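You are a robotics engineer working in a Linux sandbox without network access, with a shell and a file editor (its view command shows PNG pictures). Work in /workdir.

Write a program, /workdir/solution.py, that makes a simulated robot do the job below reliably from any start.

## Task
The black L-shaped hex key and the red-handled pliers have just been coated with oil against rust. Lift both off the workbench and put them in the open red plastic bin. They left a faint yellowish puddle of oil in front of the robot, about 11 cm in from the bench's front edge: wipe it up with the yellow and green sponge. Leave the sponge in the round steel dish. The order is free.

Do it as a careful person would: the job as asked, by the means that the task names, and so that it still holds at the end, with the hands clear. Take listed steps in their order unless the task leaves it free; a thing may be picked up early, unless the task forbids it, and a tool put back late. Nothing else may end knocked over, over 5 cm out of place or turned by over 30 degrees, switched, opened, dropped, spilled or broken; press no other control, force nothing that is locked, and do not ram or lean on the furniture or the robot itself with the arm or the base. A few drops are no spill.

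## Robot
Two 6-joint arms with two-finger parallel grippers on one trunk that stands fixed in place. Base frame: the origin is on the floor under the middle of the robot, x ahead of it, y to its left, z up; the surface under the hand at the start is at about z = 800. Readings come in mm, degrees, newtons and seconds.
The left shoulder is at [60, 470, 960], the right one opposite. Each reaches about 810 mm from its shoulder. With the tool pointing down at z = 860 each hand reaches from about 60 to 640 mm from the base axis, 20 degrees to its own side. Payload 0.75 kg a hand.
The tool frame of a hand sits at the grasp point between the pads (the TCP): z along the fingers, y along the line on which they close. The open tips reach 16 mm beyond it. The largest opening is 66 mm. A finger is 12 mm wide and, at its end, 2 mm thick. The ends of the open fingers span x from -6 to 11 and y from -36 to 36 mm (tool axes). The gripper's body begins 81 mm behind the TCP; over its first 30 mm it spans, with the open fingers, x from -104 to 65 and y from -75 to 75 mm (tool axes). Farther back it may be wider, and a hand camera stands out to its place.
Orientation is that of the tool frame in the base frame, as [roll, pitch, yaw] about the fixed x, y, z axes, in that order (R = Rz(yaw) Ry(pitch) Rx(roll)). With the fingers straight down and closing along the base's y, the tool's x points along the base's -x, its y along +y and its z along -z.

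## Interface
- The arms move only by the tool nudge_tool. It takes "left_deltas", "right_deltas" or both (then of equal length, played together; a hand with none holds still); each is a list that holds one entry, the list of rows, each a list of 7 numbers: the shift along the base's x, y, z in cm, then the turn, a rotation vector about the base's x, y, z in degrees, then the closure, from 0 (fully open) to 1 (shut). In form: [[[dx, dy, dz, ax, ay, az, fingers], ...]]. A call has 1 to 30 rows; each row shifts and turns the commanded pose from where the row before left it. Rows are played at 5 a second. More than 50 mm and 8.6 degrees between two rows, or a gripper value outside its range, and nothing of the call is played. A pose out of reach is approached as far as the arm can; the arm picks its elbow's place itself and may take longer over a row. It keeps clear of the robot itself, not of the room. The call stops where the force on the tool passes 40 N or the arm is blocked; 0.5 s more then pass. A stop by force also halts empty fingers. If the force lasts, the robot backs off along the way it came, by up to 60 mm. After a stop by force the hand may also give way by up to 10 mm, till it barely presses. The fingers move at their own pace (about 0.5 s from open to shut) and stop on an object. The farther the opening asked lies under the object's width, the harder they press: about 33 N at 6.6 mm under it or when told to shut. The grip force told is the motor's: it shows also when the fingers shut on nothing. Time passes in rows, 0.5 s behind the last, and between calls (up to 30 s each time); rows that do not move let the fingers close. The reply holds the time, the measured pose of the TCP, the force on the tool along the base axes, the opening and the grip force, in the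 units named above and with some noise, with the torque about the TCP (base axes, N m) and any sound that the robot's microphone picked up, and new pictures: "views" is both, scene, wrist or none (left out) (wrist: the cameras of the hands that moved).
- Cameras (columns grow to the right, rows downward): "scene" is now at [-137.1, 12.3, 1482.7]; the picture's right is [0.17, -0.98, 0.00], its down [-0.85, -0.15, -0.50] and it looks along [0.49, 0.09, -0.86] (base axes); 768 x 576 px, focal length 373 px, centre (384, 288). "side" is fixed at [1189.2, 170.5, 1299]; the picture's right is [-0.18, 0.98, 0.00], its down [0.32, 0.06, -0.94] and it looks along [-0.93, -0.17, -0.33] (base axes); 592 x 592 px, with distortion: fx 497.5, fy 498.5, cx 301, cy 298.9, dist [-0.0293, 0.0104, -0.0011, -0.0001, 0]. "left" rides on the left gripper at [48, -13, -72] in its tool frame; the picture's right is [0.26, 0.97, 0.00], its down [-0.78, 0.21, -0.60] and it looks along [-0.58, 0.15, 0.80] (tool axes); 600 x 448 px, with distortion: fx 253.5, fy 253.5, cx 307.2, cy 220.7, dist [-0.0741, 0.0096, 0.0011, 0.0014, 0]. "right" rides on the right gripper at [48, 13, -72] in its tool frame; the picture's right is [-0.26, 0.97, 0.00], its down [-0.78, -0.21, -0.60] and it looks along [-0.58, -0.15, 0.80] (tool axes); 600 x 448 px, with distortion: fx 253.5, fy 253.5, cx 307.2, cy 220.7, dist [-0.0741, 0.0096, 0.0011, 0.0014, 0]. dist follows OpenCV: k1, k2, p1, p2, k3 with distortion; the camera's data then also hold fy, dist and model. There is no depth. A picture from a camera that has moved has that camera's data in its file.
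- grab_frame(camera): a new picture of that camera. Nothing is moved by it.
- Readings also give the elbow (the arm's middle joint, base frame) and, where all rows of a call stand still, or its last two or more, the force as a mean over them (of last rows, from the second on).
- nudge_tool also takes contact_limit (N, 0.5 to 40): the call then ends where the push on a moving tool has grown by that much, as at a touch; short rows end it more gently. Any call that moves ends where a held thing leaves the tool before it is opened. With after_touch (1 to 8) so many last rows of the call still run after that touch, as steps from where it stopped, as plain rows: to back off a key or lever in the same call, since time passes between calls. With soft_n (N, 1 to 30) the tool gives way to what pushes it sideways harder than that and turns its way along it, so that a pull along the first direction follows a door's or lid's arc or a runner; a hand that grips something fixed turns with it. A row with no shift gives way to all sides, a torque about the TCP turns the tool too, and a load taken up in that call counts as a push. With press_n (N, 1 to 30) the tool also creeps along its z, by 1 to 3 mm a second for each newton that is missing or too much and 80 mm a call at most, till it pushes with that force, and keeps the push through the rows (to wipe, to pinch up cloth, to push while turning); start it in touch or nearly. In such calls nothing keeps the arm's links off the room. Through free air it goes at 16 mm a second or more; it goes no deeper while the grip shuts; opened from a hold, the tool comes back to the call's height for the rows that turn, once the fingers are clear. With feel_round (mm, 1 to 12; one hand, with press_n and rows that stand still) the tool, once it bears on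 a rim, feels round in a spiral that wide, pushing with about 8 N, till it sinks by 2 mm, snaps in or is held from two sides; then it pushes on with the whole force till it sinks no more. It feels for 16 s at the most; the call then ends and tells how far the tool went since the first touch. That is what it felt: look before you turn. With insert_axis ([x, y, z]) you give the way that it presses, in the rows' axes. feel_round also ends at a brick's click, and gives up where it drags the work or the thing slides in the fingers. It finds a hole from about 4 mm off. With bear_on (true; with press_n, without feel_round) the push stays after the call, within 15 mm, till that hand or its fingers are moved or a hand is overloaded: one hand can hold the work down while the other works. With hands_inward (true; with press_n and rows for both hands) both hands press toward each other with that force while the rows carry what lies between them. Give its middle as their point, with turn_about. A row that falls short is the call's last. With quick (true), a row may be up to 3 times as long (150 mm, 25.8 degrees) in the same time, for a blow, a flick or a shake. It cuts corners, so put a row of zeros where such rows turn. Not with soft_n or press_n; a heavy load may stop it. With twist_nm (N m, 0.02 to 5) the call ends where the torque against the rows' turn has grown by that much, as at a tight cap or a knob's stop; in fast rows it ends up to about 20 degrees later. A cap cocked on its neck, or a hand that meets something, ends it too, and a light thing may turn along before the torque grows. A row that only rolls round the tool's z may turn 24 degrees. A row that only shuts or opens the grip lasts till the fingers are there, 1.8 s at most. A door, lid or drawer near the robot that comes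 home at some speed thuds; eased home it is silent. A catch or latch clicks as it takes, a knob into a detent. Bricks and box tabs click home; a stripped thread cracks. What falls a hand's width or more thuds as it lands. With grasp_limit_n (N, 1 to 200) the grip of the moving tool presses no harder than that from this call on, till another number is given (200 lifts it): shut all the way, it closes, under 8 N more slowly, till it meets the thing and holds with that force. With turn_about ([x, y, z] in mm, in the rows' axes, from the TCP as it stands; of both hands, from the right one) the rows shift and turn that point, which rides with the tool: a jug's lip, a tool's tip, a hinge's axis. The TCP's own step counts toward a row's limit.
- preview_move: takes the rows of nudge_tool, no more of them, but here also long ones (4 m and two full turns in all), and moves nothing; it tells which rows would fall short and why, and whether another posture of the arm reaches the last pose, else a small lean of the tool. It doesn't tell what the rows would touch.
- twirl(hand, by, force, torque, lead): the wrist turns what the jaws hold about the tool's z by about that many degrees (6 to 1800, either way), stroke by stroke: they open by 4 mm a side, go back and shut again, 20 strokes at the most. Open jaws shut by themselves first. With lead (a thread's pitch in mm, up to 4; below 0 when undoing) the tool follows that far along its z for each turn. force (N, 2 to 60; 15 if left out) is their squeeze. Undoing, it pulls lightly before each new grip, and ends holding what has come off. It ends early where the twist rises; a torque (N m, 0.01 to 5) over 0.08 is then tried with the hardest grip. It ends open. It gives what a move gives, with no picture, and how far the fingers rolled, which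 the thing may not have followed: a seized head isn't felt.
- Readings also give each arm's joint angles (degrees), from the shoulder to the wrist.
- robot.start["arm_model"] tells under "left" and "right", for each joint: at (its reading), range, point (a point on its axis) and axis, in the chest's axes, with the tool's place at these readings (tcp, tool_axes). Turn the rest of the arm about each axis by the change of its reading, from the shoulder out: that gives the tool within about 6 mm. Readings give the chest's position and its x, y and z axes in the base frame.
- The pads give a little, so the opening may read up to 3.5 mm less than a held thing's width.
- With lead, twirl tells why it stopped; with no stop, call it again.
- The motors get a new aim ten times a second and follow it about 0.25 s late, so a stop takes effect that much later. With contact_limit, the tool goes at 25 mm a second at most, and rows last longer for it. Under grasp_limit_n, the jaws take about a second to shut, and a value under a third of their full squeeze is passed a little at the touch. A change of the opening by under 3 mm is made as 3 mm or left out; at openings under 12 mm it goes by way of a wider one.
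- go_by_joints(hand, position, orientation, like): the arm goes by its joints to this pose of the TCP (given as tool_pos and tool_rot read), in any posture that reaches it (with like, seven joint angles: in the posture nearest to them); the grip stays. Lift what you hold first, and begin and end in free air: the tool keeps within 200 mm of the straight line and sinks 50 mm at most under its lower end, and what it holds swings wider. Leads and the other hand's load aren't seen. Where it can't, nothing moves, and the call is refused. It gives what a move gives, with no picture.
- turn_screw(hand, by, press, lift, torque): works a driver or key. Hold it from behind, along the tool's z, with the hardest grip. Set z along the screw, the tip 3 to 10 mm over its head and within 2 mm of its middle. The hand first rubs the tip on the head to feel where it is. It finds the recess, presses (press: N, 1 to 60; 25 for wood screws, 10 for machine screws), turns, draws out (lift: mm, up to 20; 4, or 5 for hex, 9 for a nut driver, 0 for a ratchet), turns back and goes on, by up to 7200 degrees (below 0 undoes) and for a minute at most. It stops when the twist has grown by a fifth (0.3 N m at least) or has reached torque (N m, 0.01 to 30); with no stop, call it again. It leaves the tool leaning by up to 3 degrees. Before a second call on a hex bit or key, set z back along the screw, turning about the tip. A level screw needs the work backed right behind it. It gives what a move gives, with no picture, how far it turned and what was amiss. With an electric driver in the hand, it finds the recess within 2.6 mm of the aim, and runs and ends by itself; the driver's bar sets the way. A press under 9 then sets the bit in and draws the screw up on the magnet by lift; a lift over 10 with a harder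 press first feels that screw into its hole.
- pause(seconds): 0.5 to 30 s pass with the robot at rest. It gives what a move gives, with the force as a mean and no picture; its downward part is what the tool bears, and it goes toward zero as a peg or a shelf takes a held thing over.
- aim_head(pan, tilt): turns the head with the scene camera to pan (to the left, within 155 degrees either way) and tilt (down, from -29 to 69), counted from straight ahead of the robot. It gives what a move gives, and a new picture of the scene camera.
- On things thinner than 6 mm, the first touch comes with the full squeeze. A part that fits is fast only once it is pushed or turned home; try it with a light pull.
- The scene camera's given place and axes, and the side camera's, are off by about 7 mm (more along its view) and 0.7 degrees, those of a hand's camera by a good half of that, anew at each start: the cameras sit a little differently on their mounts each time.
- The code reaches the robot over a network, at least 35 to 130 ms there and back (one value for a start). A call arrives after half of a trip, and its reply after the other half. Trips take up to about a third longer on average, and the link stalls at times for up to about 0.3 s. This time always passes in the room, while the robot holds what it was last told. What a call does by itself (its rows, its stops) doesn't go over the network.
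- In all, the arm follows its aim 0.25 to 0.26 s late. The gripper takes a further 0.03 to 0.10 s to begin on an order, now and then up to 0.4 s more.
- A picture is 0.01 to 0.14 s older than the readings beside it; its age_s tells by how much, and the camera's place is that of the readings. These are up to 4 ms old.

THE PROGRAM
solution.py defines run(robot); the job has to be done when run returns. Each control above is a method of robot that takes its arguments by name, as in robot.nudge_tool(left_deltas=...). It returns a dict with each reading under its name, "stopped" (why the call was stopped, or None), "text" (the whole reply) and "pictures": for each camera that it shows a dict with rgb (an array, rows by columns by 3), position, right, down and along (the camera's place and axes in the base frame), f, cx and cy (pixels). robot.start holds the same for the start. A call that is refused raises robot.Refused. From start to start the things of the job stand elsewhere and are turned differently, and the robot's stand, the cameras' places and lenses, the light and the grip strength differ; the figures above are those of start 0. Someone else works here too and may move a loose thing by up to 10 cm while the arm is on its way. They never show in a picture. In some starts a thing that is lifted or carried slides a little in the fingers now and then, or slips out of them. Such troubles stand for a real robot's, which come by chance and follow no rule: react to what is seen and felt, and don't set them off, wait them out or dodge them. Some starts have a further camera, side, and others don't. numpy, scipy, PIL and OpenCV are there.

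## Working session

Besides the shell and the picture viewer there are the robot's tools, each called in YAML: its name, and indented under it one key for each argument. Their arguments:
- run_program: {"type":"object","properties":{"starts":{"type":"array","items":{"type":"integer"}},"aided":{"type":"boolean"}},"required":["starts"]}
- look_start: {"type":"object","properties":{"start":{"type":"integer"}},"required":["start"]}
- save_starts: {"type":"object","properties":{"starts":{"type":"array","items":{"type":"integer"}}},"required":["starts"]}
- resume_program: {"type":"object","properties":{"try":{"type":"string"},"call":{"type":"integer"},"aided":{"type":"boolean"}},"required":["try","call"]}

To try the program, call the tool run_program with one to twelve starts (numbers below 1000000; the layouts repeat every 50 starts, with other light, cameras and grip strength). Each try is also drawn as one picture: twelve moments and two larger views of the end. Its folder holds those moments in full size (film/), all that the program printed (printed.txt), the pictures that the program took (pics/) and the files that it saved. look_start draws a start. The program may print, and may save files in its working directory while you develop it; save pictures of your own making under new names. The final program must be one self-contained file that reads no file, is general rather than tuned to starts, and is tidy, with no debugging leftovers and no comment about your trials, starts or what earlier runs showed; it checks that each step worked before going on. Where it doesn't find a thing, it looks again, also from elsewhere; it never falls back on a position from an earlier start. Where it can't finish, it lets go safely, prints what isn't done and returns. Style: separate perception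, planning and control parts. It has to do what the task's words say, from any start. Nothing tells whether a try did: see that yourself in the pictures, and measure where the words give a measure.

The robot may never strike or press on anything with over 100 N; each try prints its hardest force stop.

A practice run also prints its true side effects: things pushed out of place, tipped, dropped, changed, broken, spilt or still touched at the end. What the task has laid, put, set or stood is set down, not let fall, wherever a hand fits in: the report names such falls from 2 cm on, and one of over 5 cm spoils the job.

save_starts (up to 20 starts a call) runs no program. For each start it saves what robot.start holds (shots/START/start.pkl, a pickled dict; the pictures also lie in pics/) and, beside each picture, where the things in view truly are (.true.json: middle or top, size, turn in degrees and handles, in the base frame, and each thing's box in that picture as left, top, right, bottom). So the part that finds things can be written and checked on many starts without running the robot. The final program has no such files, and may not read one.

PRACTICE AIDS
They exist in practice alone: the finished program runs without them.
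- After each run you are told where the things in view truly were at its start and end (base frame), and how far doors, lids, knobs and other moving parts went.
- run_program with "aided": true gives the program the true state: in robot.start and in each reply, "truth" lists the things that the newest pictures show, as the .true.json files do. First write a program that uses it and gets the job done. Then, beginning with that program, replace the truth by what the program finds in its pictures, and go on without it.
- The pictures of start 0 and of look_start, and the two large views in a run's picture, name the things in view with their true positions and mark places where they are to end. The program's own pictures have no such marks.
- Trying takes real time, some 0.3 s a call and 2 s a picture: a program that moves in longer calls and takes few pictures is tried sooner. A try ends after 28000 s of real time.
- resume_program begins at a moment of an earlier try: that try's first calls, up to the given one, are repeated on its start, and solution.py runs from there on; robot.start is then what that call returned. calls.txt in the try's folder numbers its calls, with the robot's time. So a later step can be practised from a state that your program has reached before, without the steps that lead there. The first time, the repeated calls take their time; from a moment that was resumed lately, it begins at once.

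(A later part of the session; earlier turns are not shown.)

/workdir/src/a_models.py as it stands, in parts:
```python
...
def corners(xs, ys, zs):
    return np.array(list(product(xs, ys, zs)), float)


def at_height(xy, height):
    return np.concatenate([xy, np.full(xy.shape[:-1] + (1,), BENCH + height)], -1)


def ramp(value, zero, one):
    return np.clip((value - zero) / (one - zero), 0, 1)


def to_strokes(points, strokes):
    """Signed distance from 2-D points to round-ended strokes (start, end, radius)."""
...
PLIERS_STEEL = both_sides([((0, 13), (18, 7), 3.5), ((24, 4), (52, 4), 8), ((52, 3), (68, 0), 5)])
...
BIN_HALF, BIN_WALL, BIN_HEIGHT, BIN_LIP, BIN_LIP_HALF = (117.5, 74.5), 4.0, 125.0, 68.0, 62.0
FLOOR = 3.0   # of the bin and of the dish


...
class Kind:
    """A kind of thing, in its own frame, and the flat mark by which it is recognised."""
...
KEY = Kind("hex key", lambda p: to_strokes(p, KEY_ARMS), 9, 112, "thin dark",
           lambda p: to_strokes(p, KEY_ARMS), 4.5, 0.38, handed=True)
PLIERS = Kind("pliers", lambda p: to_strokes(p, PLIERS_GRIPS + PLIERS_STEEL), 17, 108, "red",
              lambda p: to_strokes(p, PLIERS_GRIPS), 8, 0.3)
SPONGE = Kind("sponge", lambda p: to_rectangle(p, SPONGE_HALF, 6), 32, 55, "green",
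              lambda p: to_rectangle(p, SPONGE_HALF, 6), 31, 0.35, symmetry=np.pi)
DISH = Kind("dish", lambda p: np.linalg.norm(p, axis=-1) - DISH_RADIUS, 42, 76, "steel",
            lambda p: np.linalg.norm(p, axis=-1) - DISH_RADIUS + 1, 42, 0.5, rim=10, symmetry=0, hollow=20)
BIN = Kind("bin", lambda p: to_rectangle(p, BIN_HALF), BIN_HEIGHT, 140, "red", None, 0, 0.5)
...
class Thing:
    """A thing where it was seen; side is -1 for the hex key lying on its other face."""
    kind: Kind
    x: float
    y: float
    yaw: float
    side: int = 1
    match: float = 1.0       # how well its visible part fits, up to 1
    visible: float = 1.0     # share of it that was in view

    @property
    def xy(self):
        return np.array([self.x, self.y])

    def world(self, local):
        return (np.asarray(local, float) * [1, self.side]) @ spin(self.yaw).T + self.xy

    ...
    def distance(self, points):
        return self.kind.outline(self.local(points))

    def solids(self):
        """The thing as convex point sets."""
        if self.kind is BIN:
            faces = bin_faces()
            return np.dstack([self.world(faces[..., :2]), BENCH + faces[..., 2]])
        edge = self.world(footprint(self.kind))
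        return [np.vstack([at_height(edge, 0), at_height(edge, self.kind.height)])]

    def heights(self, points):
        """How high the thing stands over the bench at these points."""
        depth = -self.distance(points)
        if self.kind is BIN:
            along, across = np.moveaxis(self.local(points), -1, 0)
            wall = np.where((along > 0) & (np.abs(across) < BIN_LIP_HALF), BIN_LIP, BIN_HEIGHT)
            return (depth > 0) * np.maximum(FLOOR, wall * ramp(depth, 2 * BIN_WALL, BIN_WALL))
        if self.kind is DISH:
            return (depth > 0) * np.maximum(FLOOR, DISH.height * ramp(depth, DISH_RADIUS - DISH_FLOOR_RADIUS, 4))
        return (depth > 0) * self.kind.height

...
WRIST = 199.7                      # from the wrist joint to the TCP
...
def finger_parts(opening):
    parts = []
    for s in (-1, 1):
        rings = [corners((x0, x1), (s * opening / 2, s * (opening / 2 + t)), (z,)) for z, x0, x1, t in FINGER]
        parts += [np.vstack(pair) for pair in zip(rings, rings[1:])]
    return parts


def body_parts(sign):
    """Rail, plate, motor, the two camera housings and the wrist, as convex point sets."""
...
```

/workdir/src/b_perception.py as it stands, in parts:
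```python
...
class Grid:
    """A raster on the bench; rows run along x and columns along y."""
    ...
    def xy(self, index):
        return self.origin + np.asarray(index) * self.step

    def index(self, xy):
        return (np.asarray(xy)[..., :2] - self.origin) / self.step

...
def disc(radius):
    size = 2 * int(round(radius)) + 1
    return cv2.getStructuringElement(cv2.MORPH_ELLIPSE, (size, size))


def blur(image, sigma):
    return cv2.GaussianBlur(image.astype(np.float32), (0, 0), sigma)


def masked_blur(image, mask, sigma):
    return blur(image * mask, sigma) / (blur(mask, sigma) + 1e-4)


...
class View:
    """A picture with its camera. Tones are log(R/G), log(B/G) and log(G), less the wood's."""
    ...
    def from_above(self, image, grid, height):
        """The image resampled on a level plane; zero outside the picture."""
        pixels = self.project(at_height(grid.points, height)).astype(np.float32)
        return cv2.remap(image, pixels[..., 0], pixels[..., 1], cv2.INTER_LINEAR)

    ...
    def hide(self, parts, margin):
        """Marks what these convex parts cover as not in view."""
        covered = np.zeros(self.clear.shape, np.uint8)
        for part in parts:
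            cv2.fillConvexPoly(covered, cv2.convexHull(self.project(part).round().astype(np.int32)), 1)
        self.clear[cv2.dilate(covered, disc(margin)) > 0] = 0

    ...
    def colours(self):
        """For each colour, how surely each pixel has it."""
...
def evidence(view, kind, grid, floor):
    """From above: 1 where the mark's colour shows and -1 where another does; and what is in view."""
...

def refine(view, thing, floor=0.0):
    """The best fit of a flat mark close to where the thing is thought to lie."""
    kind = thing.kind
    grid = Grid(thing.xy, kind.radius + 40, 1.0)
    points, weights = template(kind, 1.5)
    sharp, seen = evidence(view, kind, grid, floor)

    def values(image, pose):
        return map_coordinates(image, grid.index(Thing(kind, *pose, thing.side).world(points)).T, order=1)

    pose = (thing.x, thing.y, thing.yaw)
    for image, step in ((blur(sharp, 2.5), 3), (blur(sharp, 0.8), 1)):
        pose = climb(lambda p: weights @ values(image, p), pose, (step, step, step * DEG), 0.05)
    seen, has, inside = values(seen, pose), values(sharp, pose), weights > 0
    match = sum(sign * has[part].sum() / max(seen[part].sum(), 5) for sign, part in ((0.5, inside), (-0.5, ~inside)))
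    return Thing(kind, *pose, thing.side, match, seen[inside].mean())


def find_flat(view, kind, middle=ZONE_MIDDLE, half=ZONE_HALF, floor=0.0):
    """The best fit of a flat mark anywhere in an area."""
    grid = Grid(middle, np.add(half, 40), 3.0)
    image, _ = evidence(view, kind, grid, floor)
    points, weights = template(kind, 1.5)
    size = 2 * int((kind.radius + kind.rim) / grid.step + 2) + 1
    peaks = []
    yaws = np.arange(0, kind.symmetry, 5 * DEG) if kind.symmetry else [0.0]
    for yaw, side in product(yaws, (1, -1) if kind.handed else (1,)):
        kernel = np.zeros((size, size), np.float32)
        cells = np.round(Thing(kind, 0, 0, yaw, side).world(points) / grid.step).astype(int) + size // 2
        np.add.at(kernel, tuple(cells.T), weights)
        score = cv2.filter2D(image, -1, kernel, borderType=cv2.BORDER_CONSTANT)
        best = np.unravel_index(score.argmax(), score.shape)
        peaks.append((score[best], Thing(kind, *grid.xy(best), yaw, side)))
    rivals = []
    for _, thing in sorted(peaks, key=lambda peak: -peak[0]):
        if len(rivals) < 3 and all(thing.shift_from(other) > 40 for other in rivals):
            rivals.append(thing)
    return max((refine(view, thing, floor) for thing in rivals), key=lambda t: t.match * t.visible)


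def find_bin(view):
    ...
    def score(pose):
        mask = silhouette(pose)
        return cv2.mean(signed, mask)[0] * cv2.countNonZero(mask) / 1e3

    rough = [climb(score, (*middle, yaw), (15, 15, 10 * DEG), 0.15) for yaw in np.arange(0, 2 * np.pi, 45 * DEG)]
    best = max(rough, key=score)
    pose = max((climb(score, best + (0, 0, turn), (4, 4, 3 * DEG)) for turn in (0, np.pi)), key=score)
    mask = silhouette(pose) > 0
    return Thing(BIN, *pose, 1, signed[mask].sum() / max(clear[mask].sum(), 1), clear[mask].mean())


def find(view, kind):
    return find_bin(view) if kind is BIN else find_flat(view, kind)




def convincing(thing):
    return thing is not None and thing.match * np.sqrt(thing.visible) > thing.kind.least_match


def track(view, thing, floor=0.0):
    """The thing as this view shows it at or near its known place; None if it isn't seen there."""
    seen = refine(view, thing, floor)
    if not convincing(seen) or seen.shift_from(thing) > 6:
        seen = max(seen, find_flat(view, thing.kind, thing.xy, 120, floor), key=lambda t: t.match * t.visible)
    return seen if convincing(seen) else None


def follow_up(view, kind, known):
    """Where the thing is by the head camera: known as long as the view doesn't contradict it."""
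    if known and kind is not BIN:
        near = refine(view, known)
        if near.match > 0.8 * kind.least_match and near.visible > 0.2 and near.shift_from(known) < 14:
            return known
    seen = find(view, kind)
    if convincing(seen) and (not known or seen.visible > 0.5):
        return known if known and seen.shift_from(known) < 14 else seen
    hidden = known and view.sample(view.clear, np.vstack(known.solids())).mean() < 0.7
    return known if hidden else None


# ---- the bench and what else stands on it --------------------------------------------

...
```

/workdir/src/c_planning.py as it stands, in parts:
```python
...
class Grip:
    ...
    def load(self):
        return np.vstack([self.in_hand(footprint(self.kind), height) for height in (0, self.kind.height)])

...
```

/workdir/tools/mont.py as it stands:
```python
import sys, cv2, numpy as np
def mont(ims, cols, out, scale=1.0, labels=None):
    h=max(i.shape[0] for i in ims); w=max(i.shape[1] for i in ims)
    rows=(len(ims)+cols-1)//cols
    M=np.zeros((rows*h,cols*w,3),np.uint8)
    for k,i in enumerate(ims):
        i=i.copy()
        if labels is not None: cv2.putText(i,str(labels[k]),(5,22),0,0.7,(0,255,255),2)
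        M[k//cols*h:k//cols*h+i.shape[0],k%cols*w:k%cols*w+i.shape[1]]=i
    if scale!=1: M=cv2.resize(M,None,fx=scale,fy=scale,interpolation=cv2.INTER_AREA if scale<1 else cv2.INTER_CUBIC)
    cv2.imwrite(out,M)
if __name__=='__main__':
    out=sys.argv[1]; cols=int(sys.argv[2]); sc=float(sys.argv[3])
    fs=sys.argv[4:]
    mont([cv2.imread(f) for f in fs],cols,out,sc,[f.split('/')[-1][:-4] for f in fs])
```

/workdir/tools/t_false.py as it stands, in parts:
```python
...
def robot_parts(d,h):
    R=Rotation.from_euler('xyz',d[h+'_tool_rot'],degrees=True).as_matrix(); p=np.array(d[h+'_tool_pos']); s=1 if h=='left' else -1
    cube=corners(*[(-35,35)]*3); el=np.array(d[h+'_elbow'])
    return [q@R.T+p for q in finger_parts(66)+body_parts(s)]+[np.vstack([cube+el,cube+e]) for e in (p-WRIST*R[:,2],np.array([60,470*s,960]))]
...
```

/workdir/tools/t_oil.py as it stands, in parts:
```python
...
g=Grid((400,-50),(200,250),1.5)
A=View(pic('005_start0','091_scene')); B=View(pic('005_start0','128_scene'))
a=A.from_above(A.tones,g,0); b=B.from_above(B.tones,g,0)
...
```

View /workdir/view/a.png

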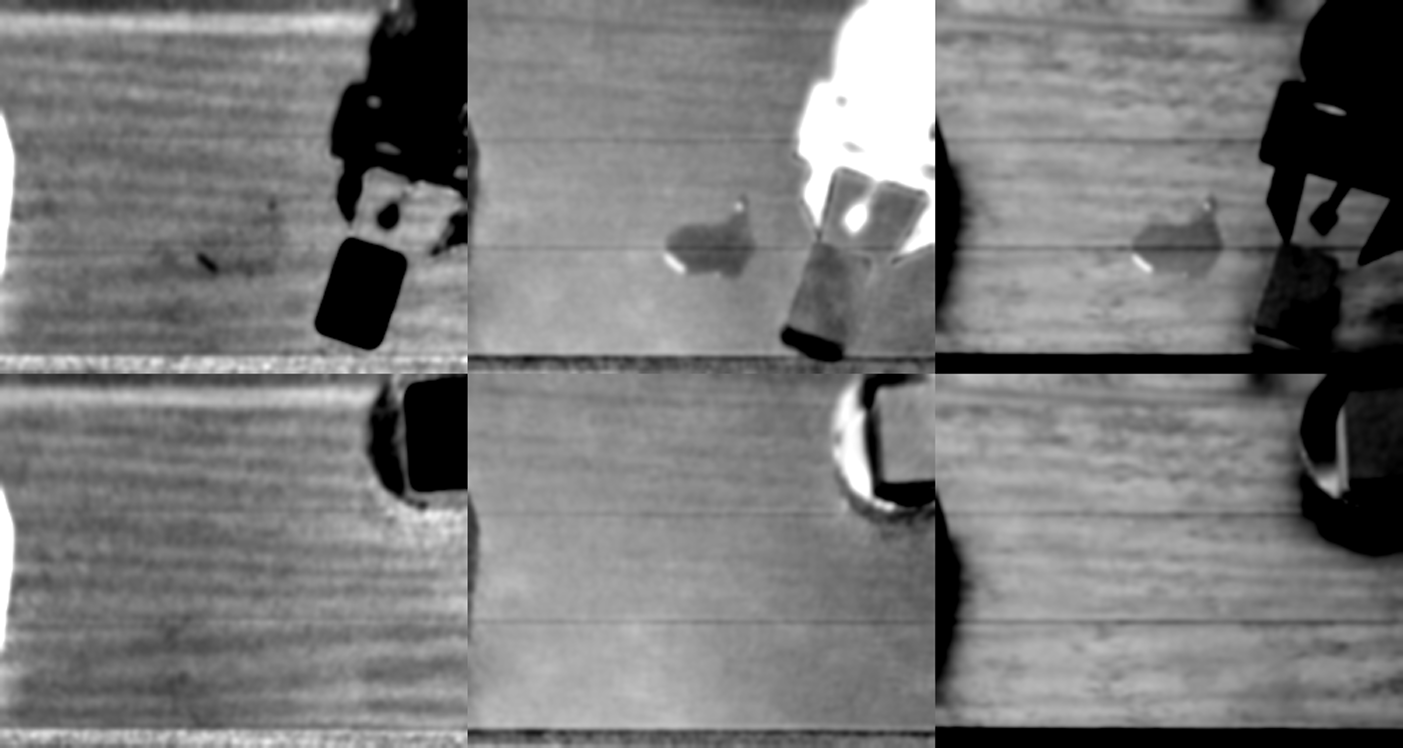

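```bash
cd /workdir && cat > tools/t_oil2.py <<'E'
import sys; sys.path.insert(0,'tools')
from mont import mont; from geo import load
exec("\n".join(open(f'src/{p}.py').read() for p in ['a_models','b_perception']))
ims=[]
for s in range(30):
    d,T=load(s); v=View(d['pictures']['scene']); p=find(v,PLIERS)
    g=Grid(p.world((-97,22)),120,1.5)
    t=v.from_above(v.tones,g,0); wood=v.from_above(v.colours['wood'],g,0)>0.99
    b=t[...,1]-np.median(t[...,1][wood])
    im=np.clip(128+blur(b,1.2)/0.2*128,0,255).astype(np.uint8)
    im=cv2.cvtColor(im,cv2.COLOR_GRAY2BGR); cv2.circle(im,(80,80),int(60/1.5),(0,0,255),1)
    ims.append(cv2.resize(im[::-1,::-1],None,fx=1.5,fy=1.5))
mont(ims,6,'view/a.png',1,list(range(30)))
E
python3 tools/t_oil2.py
```

```text
(no output)
```

View /workdir/view/a.png

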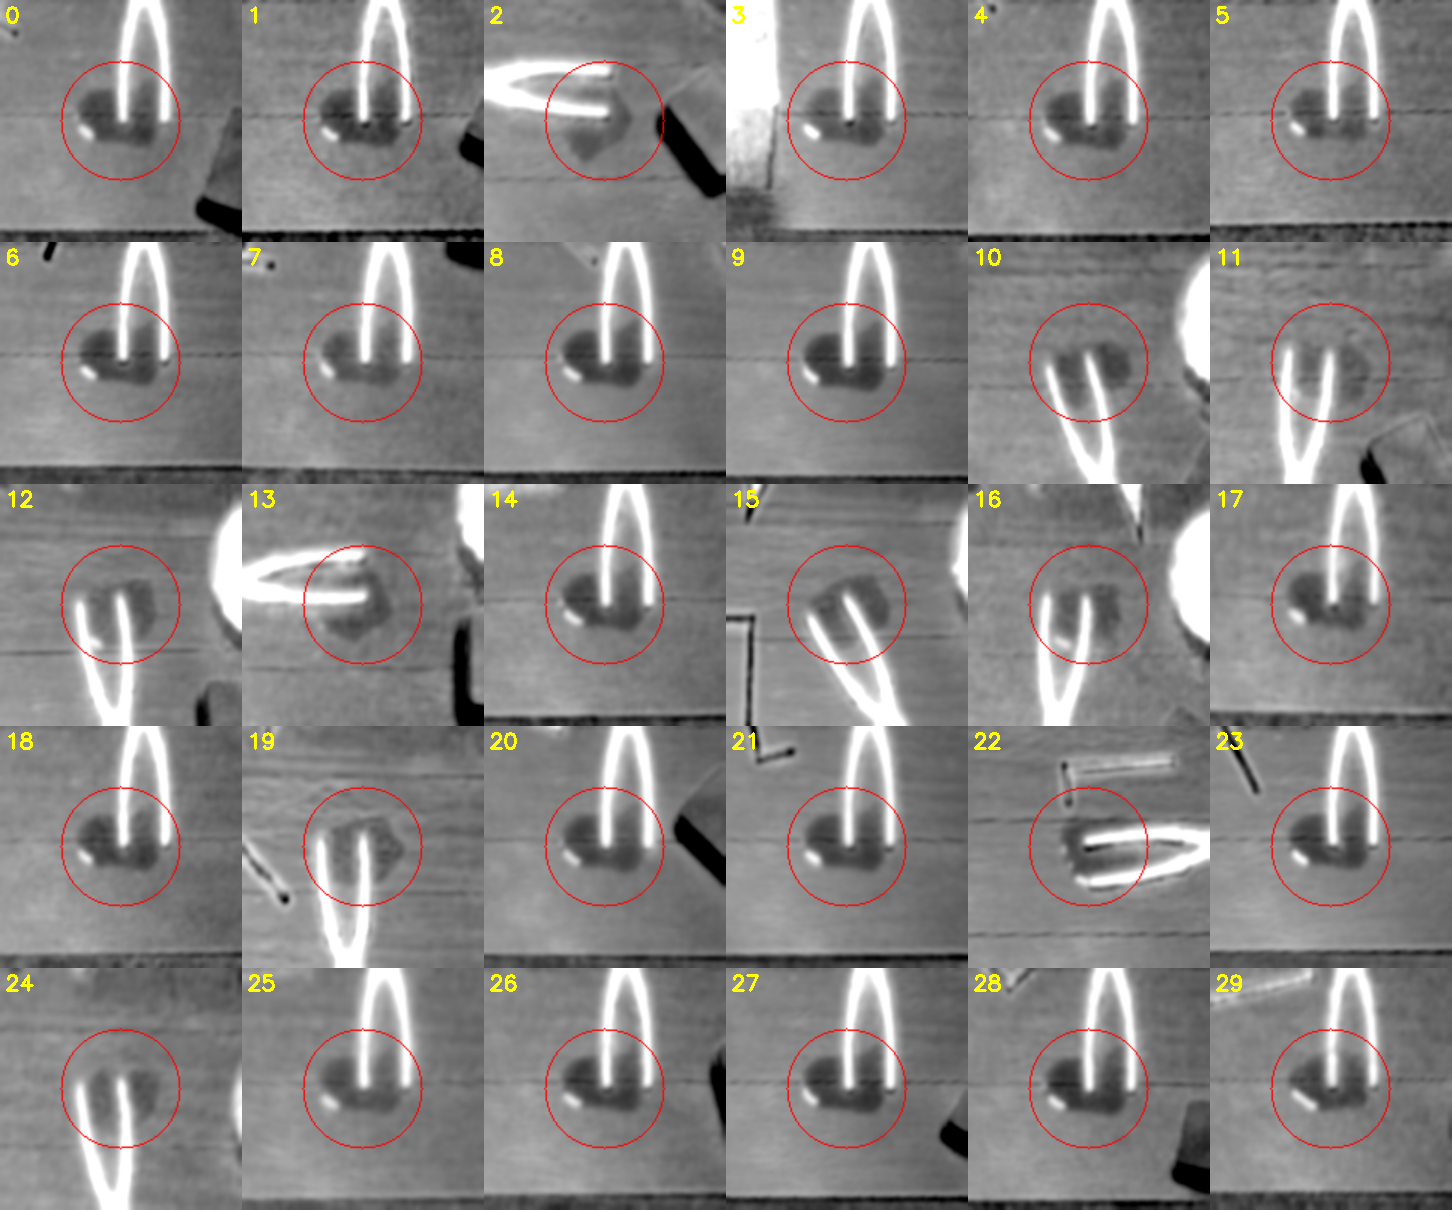

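```bash
cd /workdir && python3 - <<'E'
p='/workdir/src/a_models.py'; s=open(p).read()
s=s.replace('''    side: int = 1
    match: float = 1.0 ''','''    side: int = 1
    floor: float = 0.0       # height of what it lies on
    match: float = 1.0 ''')
s=s.replace("FLOOR = 3.0   # of the bin and of the dish\n","BIN_FLOOR, DISH_FLOOR = 4.0, 14.0\n")
s=s.replace("np.maximum(FLOOR, wall","np.maximum(BIN_FLOOR, wall").replace("np.maximum(FLOOR, DISH.height","np.maximum(DISH_FLOOR, DISH.height")
s=s.replace("return [np.vstack([at_height(edge, 0), at_height(edge, self.kind.height)])]","return [np.vstack([at_height(edge, self.floor + height) for height in (0, self.kind.height)])]")
s=s.replace('''SPONGE = Kind(''','''PLIERS_HEAD = replace(PLIERS, colour="steel", mark=lambda p: to_strokes(p, PLIERS_STEEL))   # for a red ground
SPONGE = Kind(''')
open(p,'w').write(s)

p='/workdir/src/b_perception.py'; s=open(p).read()
s=s.replace("def refine(view, thing, floor=0.0):","def refine(view, thing):")
s=s.replace("sharp, seen = evidence(view, kind, grid, floor)","sharp, seen = evidence(view, kind, grid, thing.floor)")
s=s.replace("return Thing(kind, *pose, thing.side, match, seen[inside].mean())","return Thing(kind, *pose, thing.side, thing.floor, match, seen[inside].mean())")
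s=s.replace("Thing(kind, *grid.xy(best), yaw, side)))","Thing(kind, *grid.xy(best), yaw, side, floor)))")
s=s.replace("max((refine(view, thing, floor) for thing in rivals)","max((refine(view, thing) for thing in rivals)")
s=s.replace("return Thing(BIN, *pose, 1, signed[mask].sum() / max(clear[mask].sum(), 1), clear[mask].mean())","return Thing(BIN, *pose, match=signed[mask].sum() / max(clear[mask].sum(), 1), visible=clear[mask].mean())")
s=s.replace("def track(view, thing, floor=0.0):","def track(view, thing):").replace("seen = refine(view, thing, floor)","seen = refine(view, thing)").replace("thing.xy, 120, floor)","thing.xy, 120, thing.floor)")
s=s.replace('''# ---- the bench and what else''','''def shows_in_bin(view, kind, box):
    """Whether this view, from above, shows the tool lying in the bin."""
    seen = find_flat(view, PLIERS_HEAD if kind is PLIERS else kind, box.xy, 90, BIN_FLOOR + 2)
    return convincing(seen) and box.distance(seen.world((45, 0))) < -8


# ---- the oil -------------------------------------------------------------------------

OIL = Grid((430, 0), (230, 400), 2.0)


def oil_film(views, things):
    """How much yellower than its surroundings the bare bench is, and where that could be judged."""
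    _, blue, light = np.moveaxis(np.mean([view.from_above(view.tones, OIL, 0) for view in views], axis=0), -1, 0)
    bare = np.min([view.from_above(view.colours["wood"] * view.clear, OIL, 0) for view in views], axis=0) > 0.99
    for thing in things:
        bare &= thing.distance(OIL.points) > thing.kind.height / 4
    bare = cv2.erode(bare.astype(np.uint8), disc(1)) > 0
    bare &= masked_blur(light, bare, 3) > masked_blur(light, bare, 40) - 0.3   # not in shadow
    blue, film = masked_blur(blue, bare, 1.2), np.zeros(OIL.shape)
    for _ in range(3):
        film = masked_blur(blue, bare & (film < 0.015), 15) - blue
    return cv2.morphologyEx(film * bare, cv2.MORPH_OPEN, disc(2)), bare


def find_puddle(film, sources):
    """The strongest patch of film close to the things that dripped: its points and its strength."""
    nearness = np.max([ramp(thing.distance(OIL.points), 120, 30) for thing in sources], axis=0)
    strength = blur(film, 6) * (1 + nearness)
    peak = np.unravel_index(strength.argmax(), OIL.shape)
    near = np.linalg.norm(OIL.points - OIL.xy(peak), axis=-1) < 75
    level = np.percentile(film[np.linalg.norm(OIL.points - OIL.xy(peak), axis=-1) < 20], 80)
    _, labels = cv2.connectedComponents(cv2.dilate(((film > 0.4 * level) & near).astype(np.uint8), disc(4)))
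    return labels == labels[peak], level


# ---- the bench and what else''')
open(p,'w').write(s)
E
cat > tools/t_oil3.py <<'E'
import sys; sys.path.insert(0,'tools')
from mont import mont; from geo import load; from rv import pic
exec("\n".join(open(f'src/{p}.py').read() for p in ['a_models','b_perception']))
def robot_parts(d,h):
    R=Rotation.from_euler('xyz',d[h+'_tool_rot'],degrees=True).as_matrix(); p=np.array(d[h+'_tool_pos']); s=1 if h=='left' else -1
    cube=corners(*[(-35,35)]*3); el=np.array(d[h+'_elbow'])
    return [q@R.T+p for q in finger_parts(66)+body_parts(s)]+[np.vstack([cube+el,cube+e]) for e in (p-WRIST*R[:,2],np.array([60,470*s,960]))]
ims=[];lab=[]
def add(v,th,src,name):
    film,bare=oil_film([v],th); m,level=find_puddle(film,src)
    im=cv2.cvtColor(np.clip(film/0.08*255,0,255).astype(np.uint8),cv2.COLOR_GRAY2BGR); im[~bare]=(90,0,0)
    cv2.drawContours(im,cv2.findContours(m.astype(np.uint8),cv2.RETR_EXTERNAL,cv2.CHAIN_APPROX_NONE)[0],-1,(0,0,255),1)
    ims.append(im[::-1,::-1][:,50:350].copy()); lab.append(f'{name} {level:.3f}')
for s in range(28):
    d,T=load(s); v=View(d['pictures']['scene']); v.hide(robot_parts(d,'left')+robot_parts(d,'right'),8)
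    b=find(v,BIN); v.hide(b.solids(),1); th=[b]+[find(v,k) for k in (KEY,PLIERS,SPONGE,DISH)]
    if s==0: src=th[1:3]
    add(v,th,th[1:3],s)
for n in ('091_scene','128_scene'):
    v=View(pic('005_start0',n)); add(v,[find(v,k) for k in (BIN,SPONGE)],src,n[:3])
mont(ims,5,'view/a.png',1,lab)
v=View(pic('005_start0','128_scene')); sp=find(v,SPONGE); print(sp,find(v,DISH).match); sp=refine(v,replace(sp,floor=14)); v.hide(sp.solids(),3); d=find(v,DISH); print(sp.xy,sp.match,d.xy,d.match,d.visible)
E
python3 tools/t_oil3.py | sed 's/Kind(.*hollow=inf)//'
```

```text
Thing(kind=, x=np.float64(498.11715586894735), y=np.float64(-262.9939975804107), yaw=np.float64(0.06889731692475376), side=1, floor=0.0, match=np.float32(0.60221004), visible=np.float32(1.0)) 0.39629382
[ 487.45656237 -257.37392489] 0.67023546 [ 498.88776173 -258.77076079] 0.5338632 0.7068008
```

View /workdir/view/a.png

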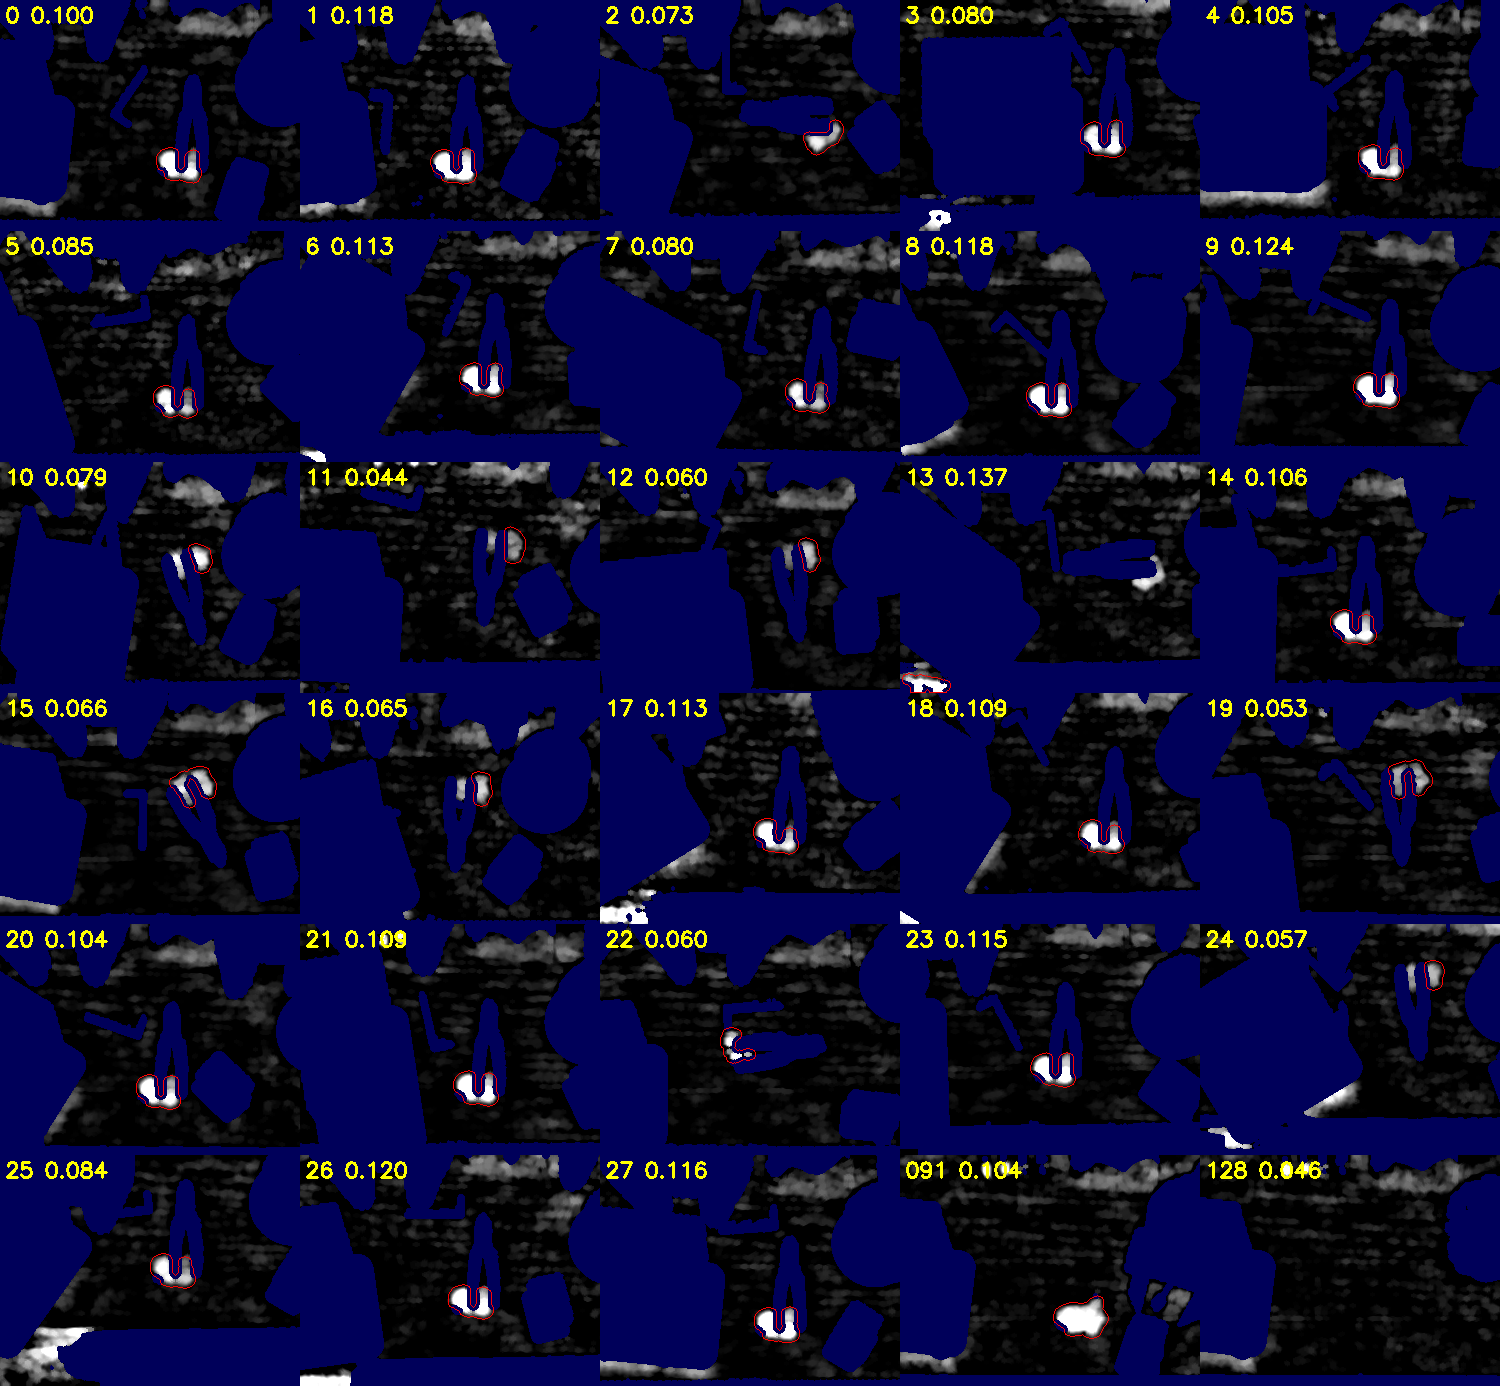

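```bash
cd /workdir && python3 - <<'E'
p='/workdir/src/b_perception.py'; s=open(p).read()
s=s.replace('''def blur(image, sigma):
    return cv2.GaussianBlur(image.astype(np.float32), (0, 0), sigma)
''','''def blur(image, sigma):
    rows, columns = np.broadcast_to(sigma, 2)
    return cv2.GaussianBlur(image.astype(np.float32), (0, 0), sigmaX=float(columns), sigmaY=float(rows))
''')
old=s[s.index("def oil_film"):s.index("# ---- the bench and what else")]
new='''def oil_film(views, things):
    """How much yellower than the rest of its plank the bare bench is, and where that can be judged."""
    red, blue, light = np.moveaxis(np.mean([view.from_above(view.tones, OIL, 0) for view in views], axis=0), -1, 0)
    bare = np.min([view.from_above(view.colours["wood"] * view.clear, OIL, 0) for view in views], axis=0) > 0.99
    for thing in things:
        bare &= thing.distance(OIL.points) > thing.kind.height / 6
    bare = cv2.erode(bare.astype(np.uint8), disc(1)) > 0
    bare &= masked_blur(light, bare, 3) > masked_blur(light, bare, 40) - 0.3    # not in shadow
    bare &= masked_blur(red, bare, 3) < masked_blur(red, bare, 40) + 0.025     # nor lit by something red
    blue, film = masked_blur(blue, bare, 1.2), np.zeros(OIL.shape)
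    for _ in range(3):
        film = masked_blur(blue, bare & (film < 0.015), (2, 25)) - blue
    return cv2.morphologyEx(film * bare, cv2.MORPH_OPEN, disc(2)), bare


def find_puddle(film, sources):
    """The strongest patch of film by the places of the things that dripped, and how strong it is."""
    nearness = np.max([ramp(thing.distance(OIL.points), 120, 20) for thing in sources], axis=0)
    peak = np.unravel_index((blur(film, 8) * nearness).argmax(), OIL.shape)
    distance = np.linalg.norm(OIL.points - OIL.xy(peak), axis=-1)
    strength = np.percentile(film[distance < 20], 75)
    oily = ((film > 0.4 * strength) & (distance < 70)) | (distance < 20)
    _, labels = cv2.connectedComponents(cv2.dilate(oily.astype(np.uint8), disc(3)))
    return labels == labels[peak], strength


'''
s=s.replace(old,new)
s=s.replace("near.match > 0.8 * kind.least_match","near.match > 0.7 * kind.least_match")
open(p,'w').write(s)
E
python3 tools/t_oil3.py >/dev/null
```

```text
(no output)
```

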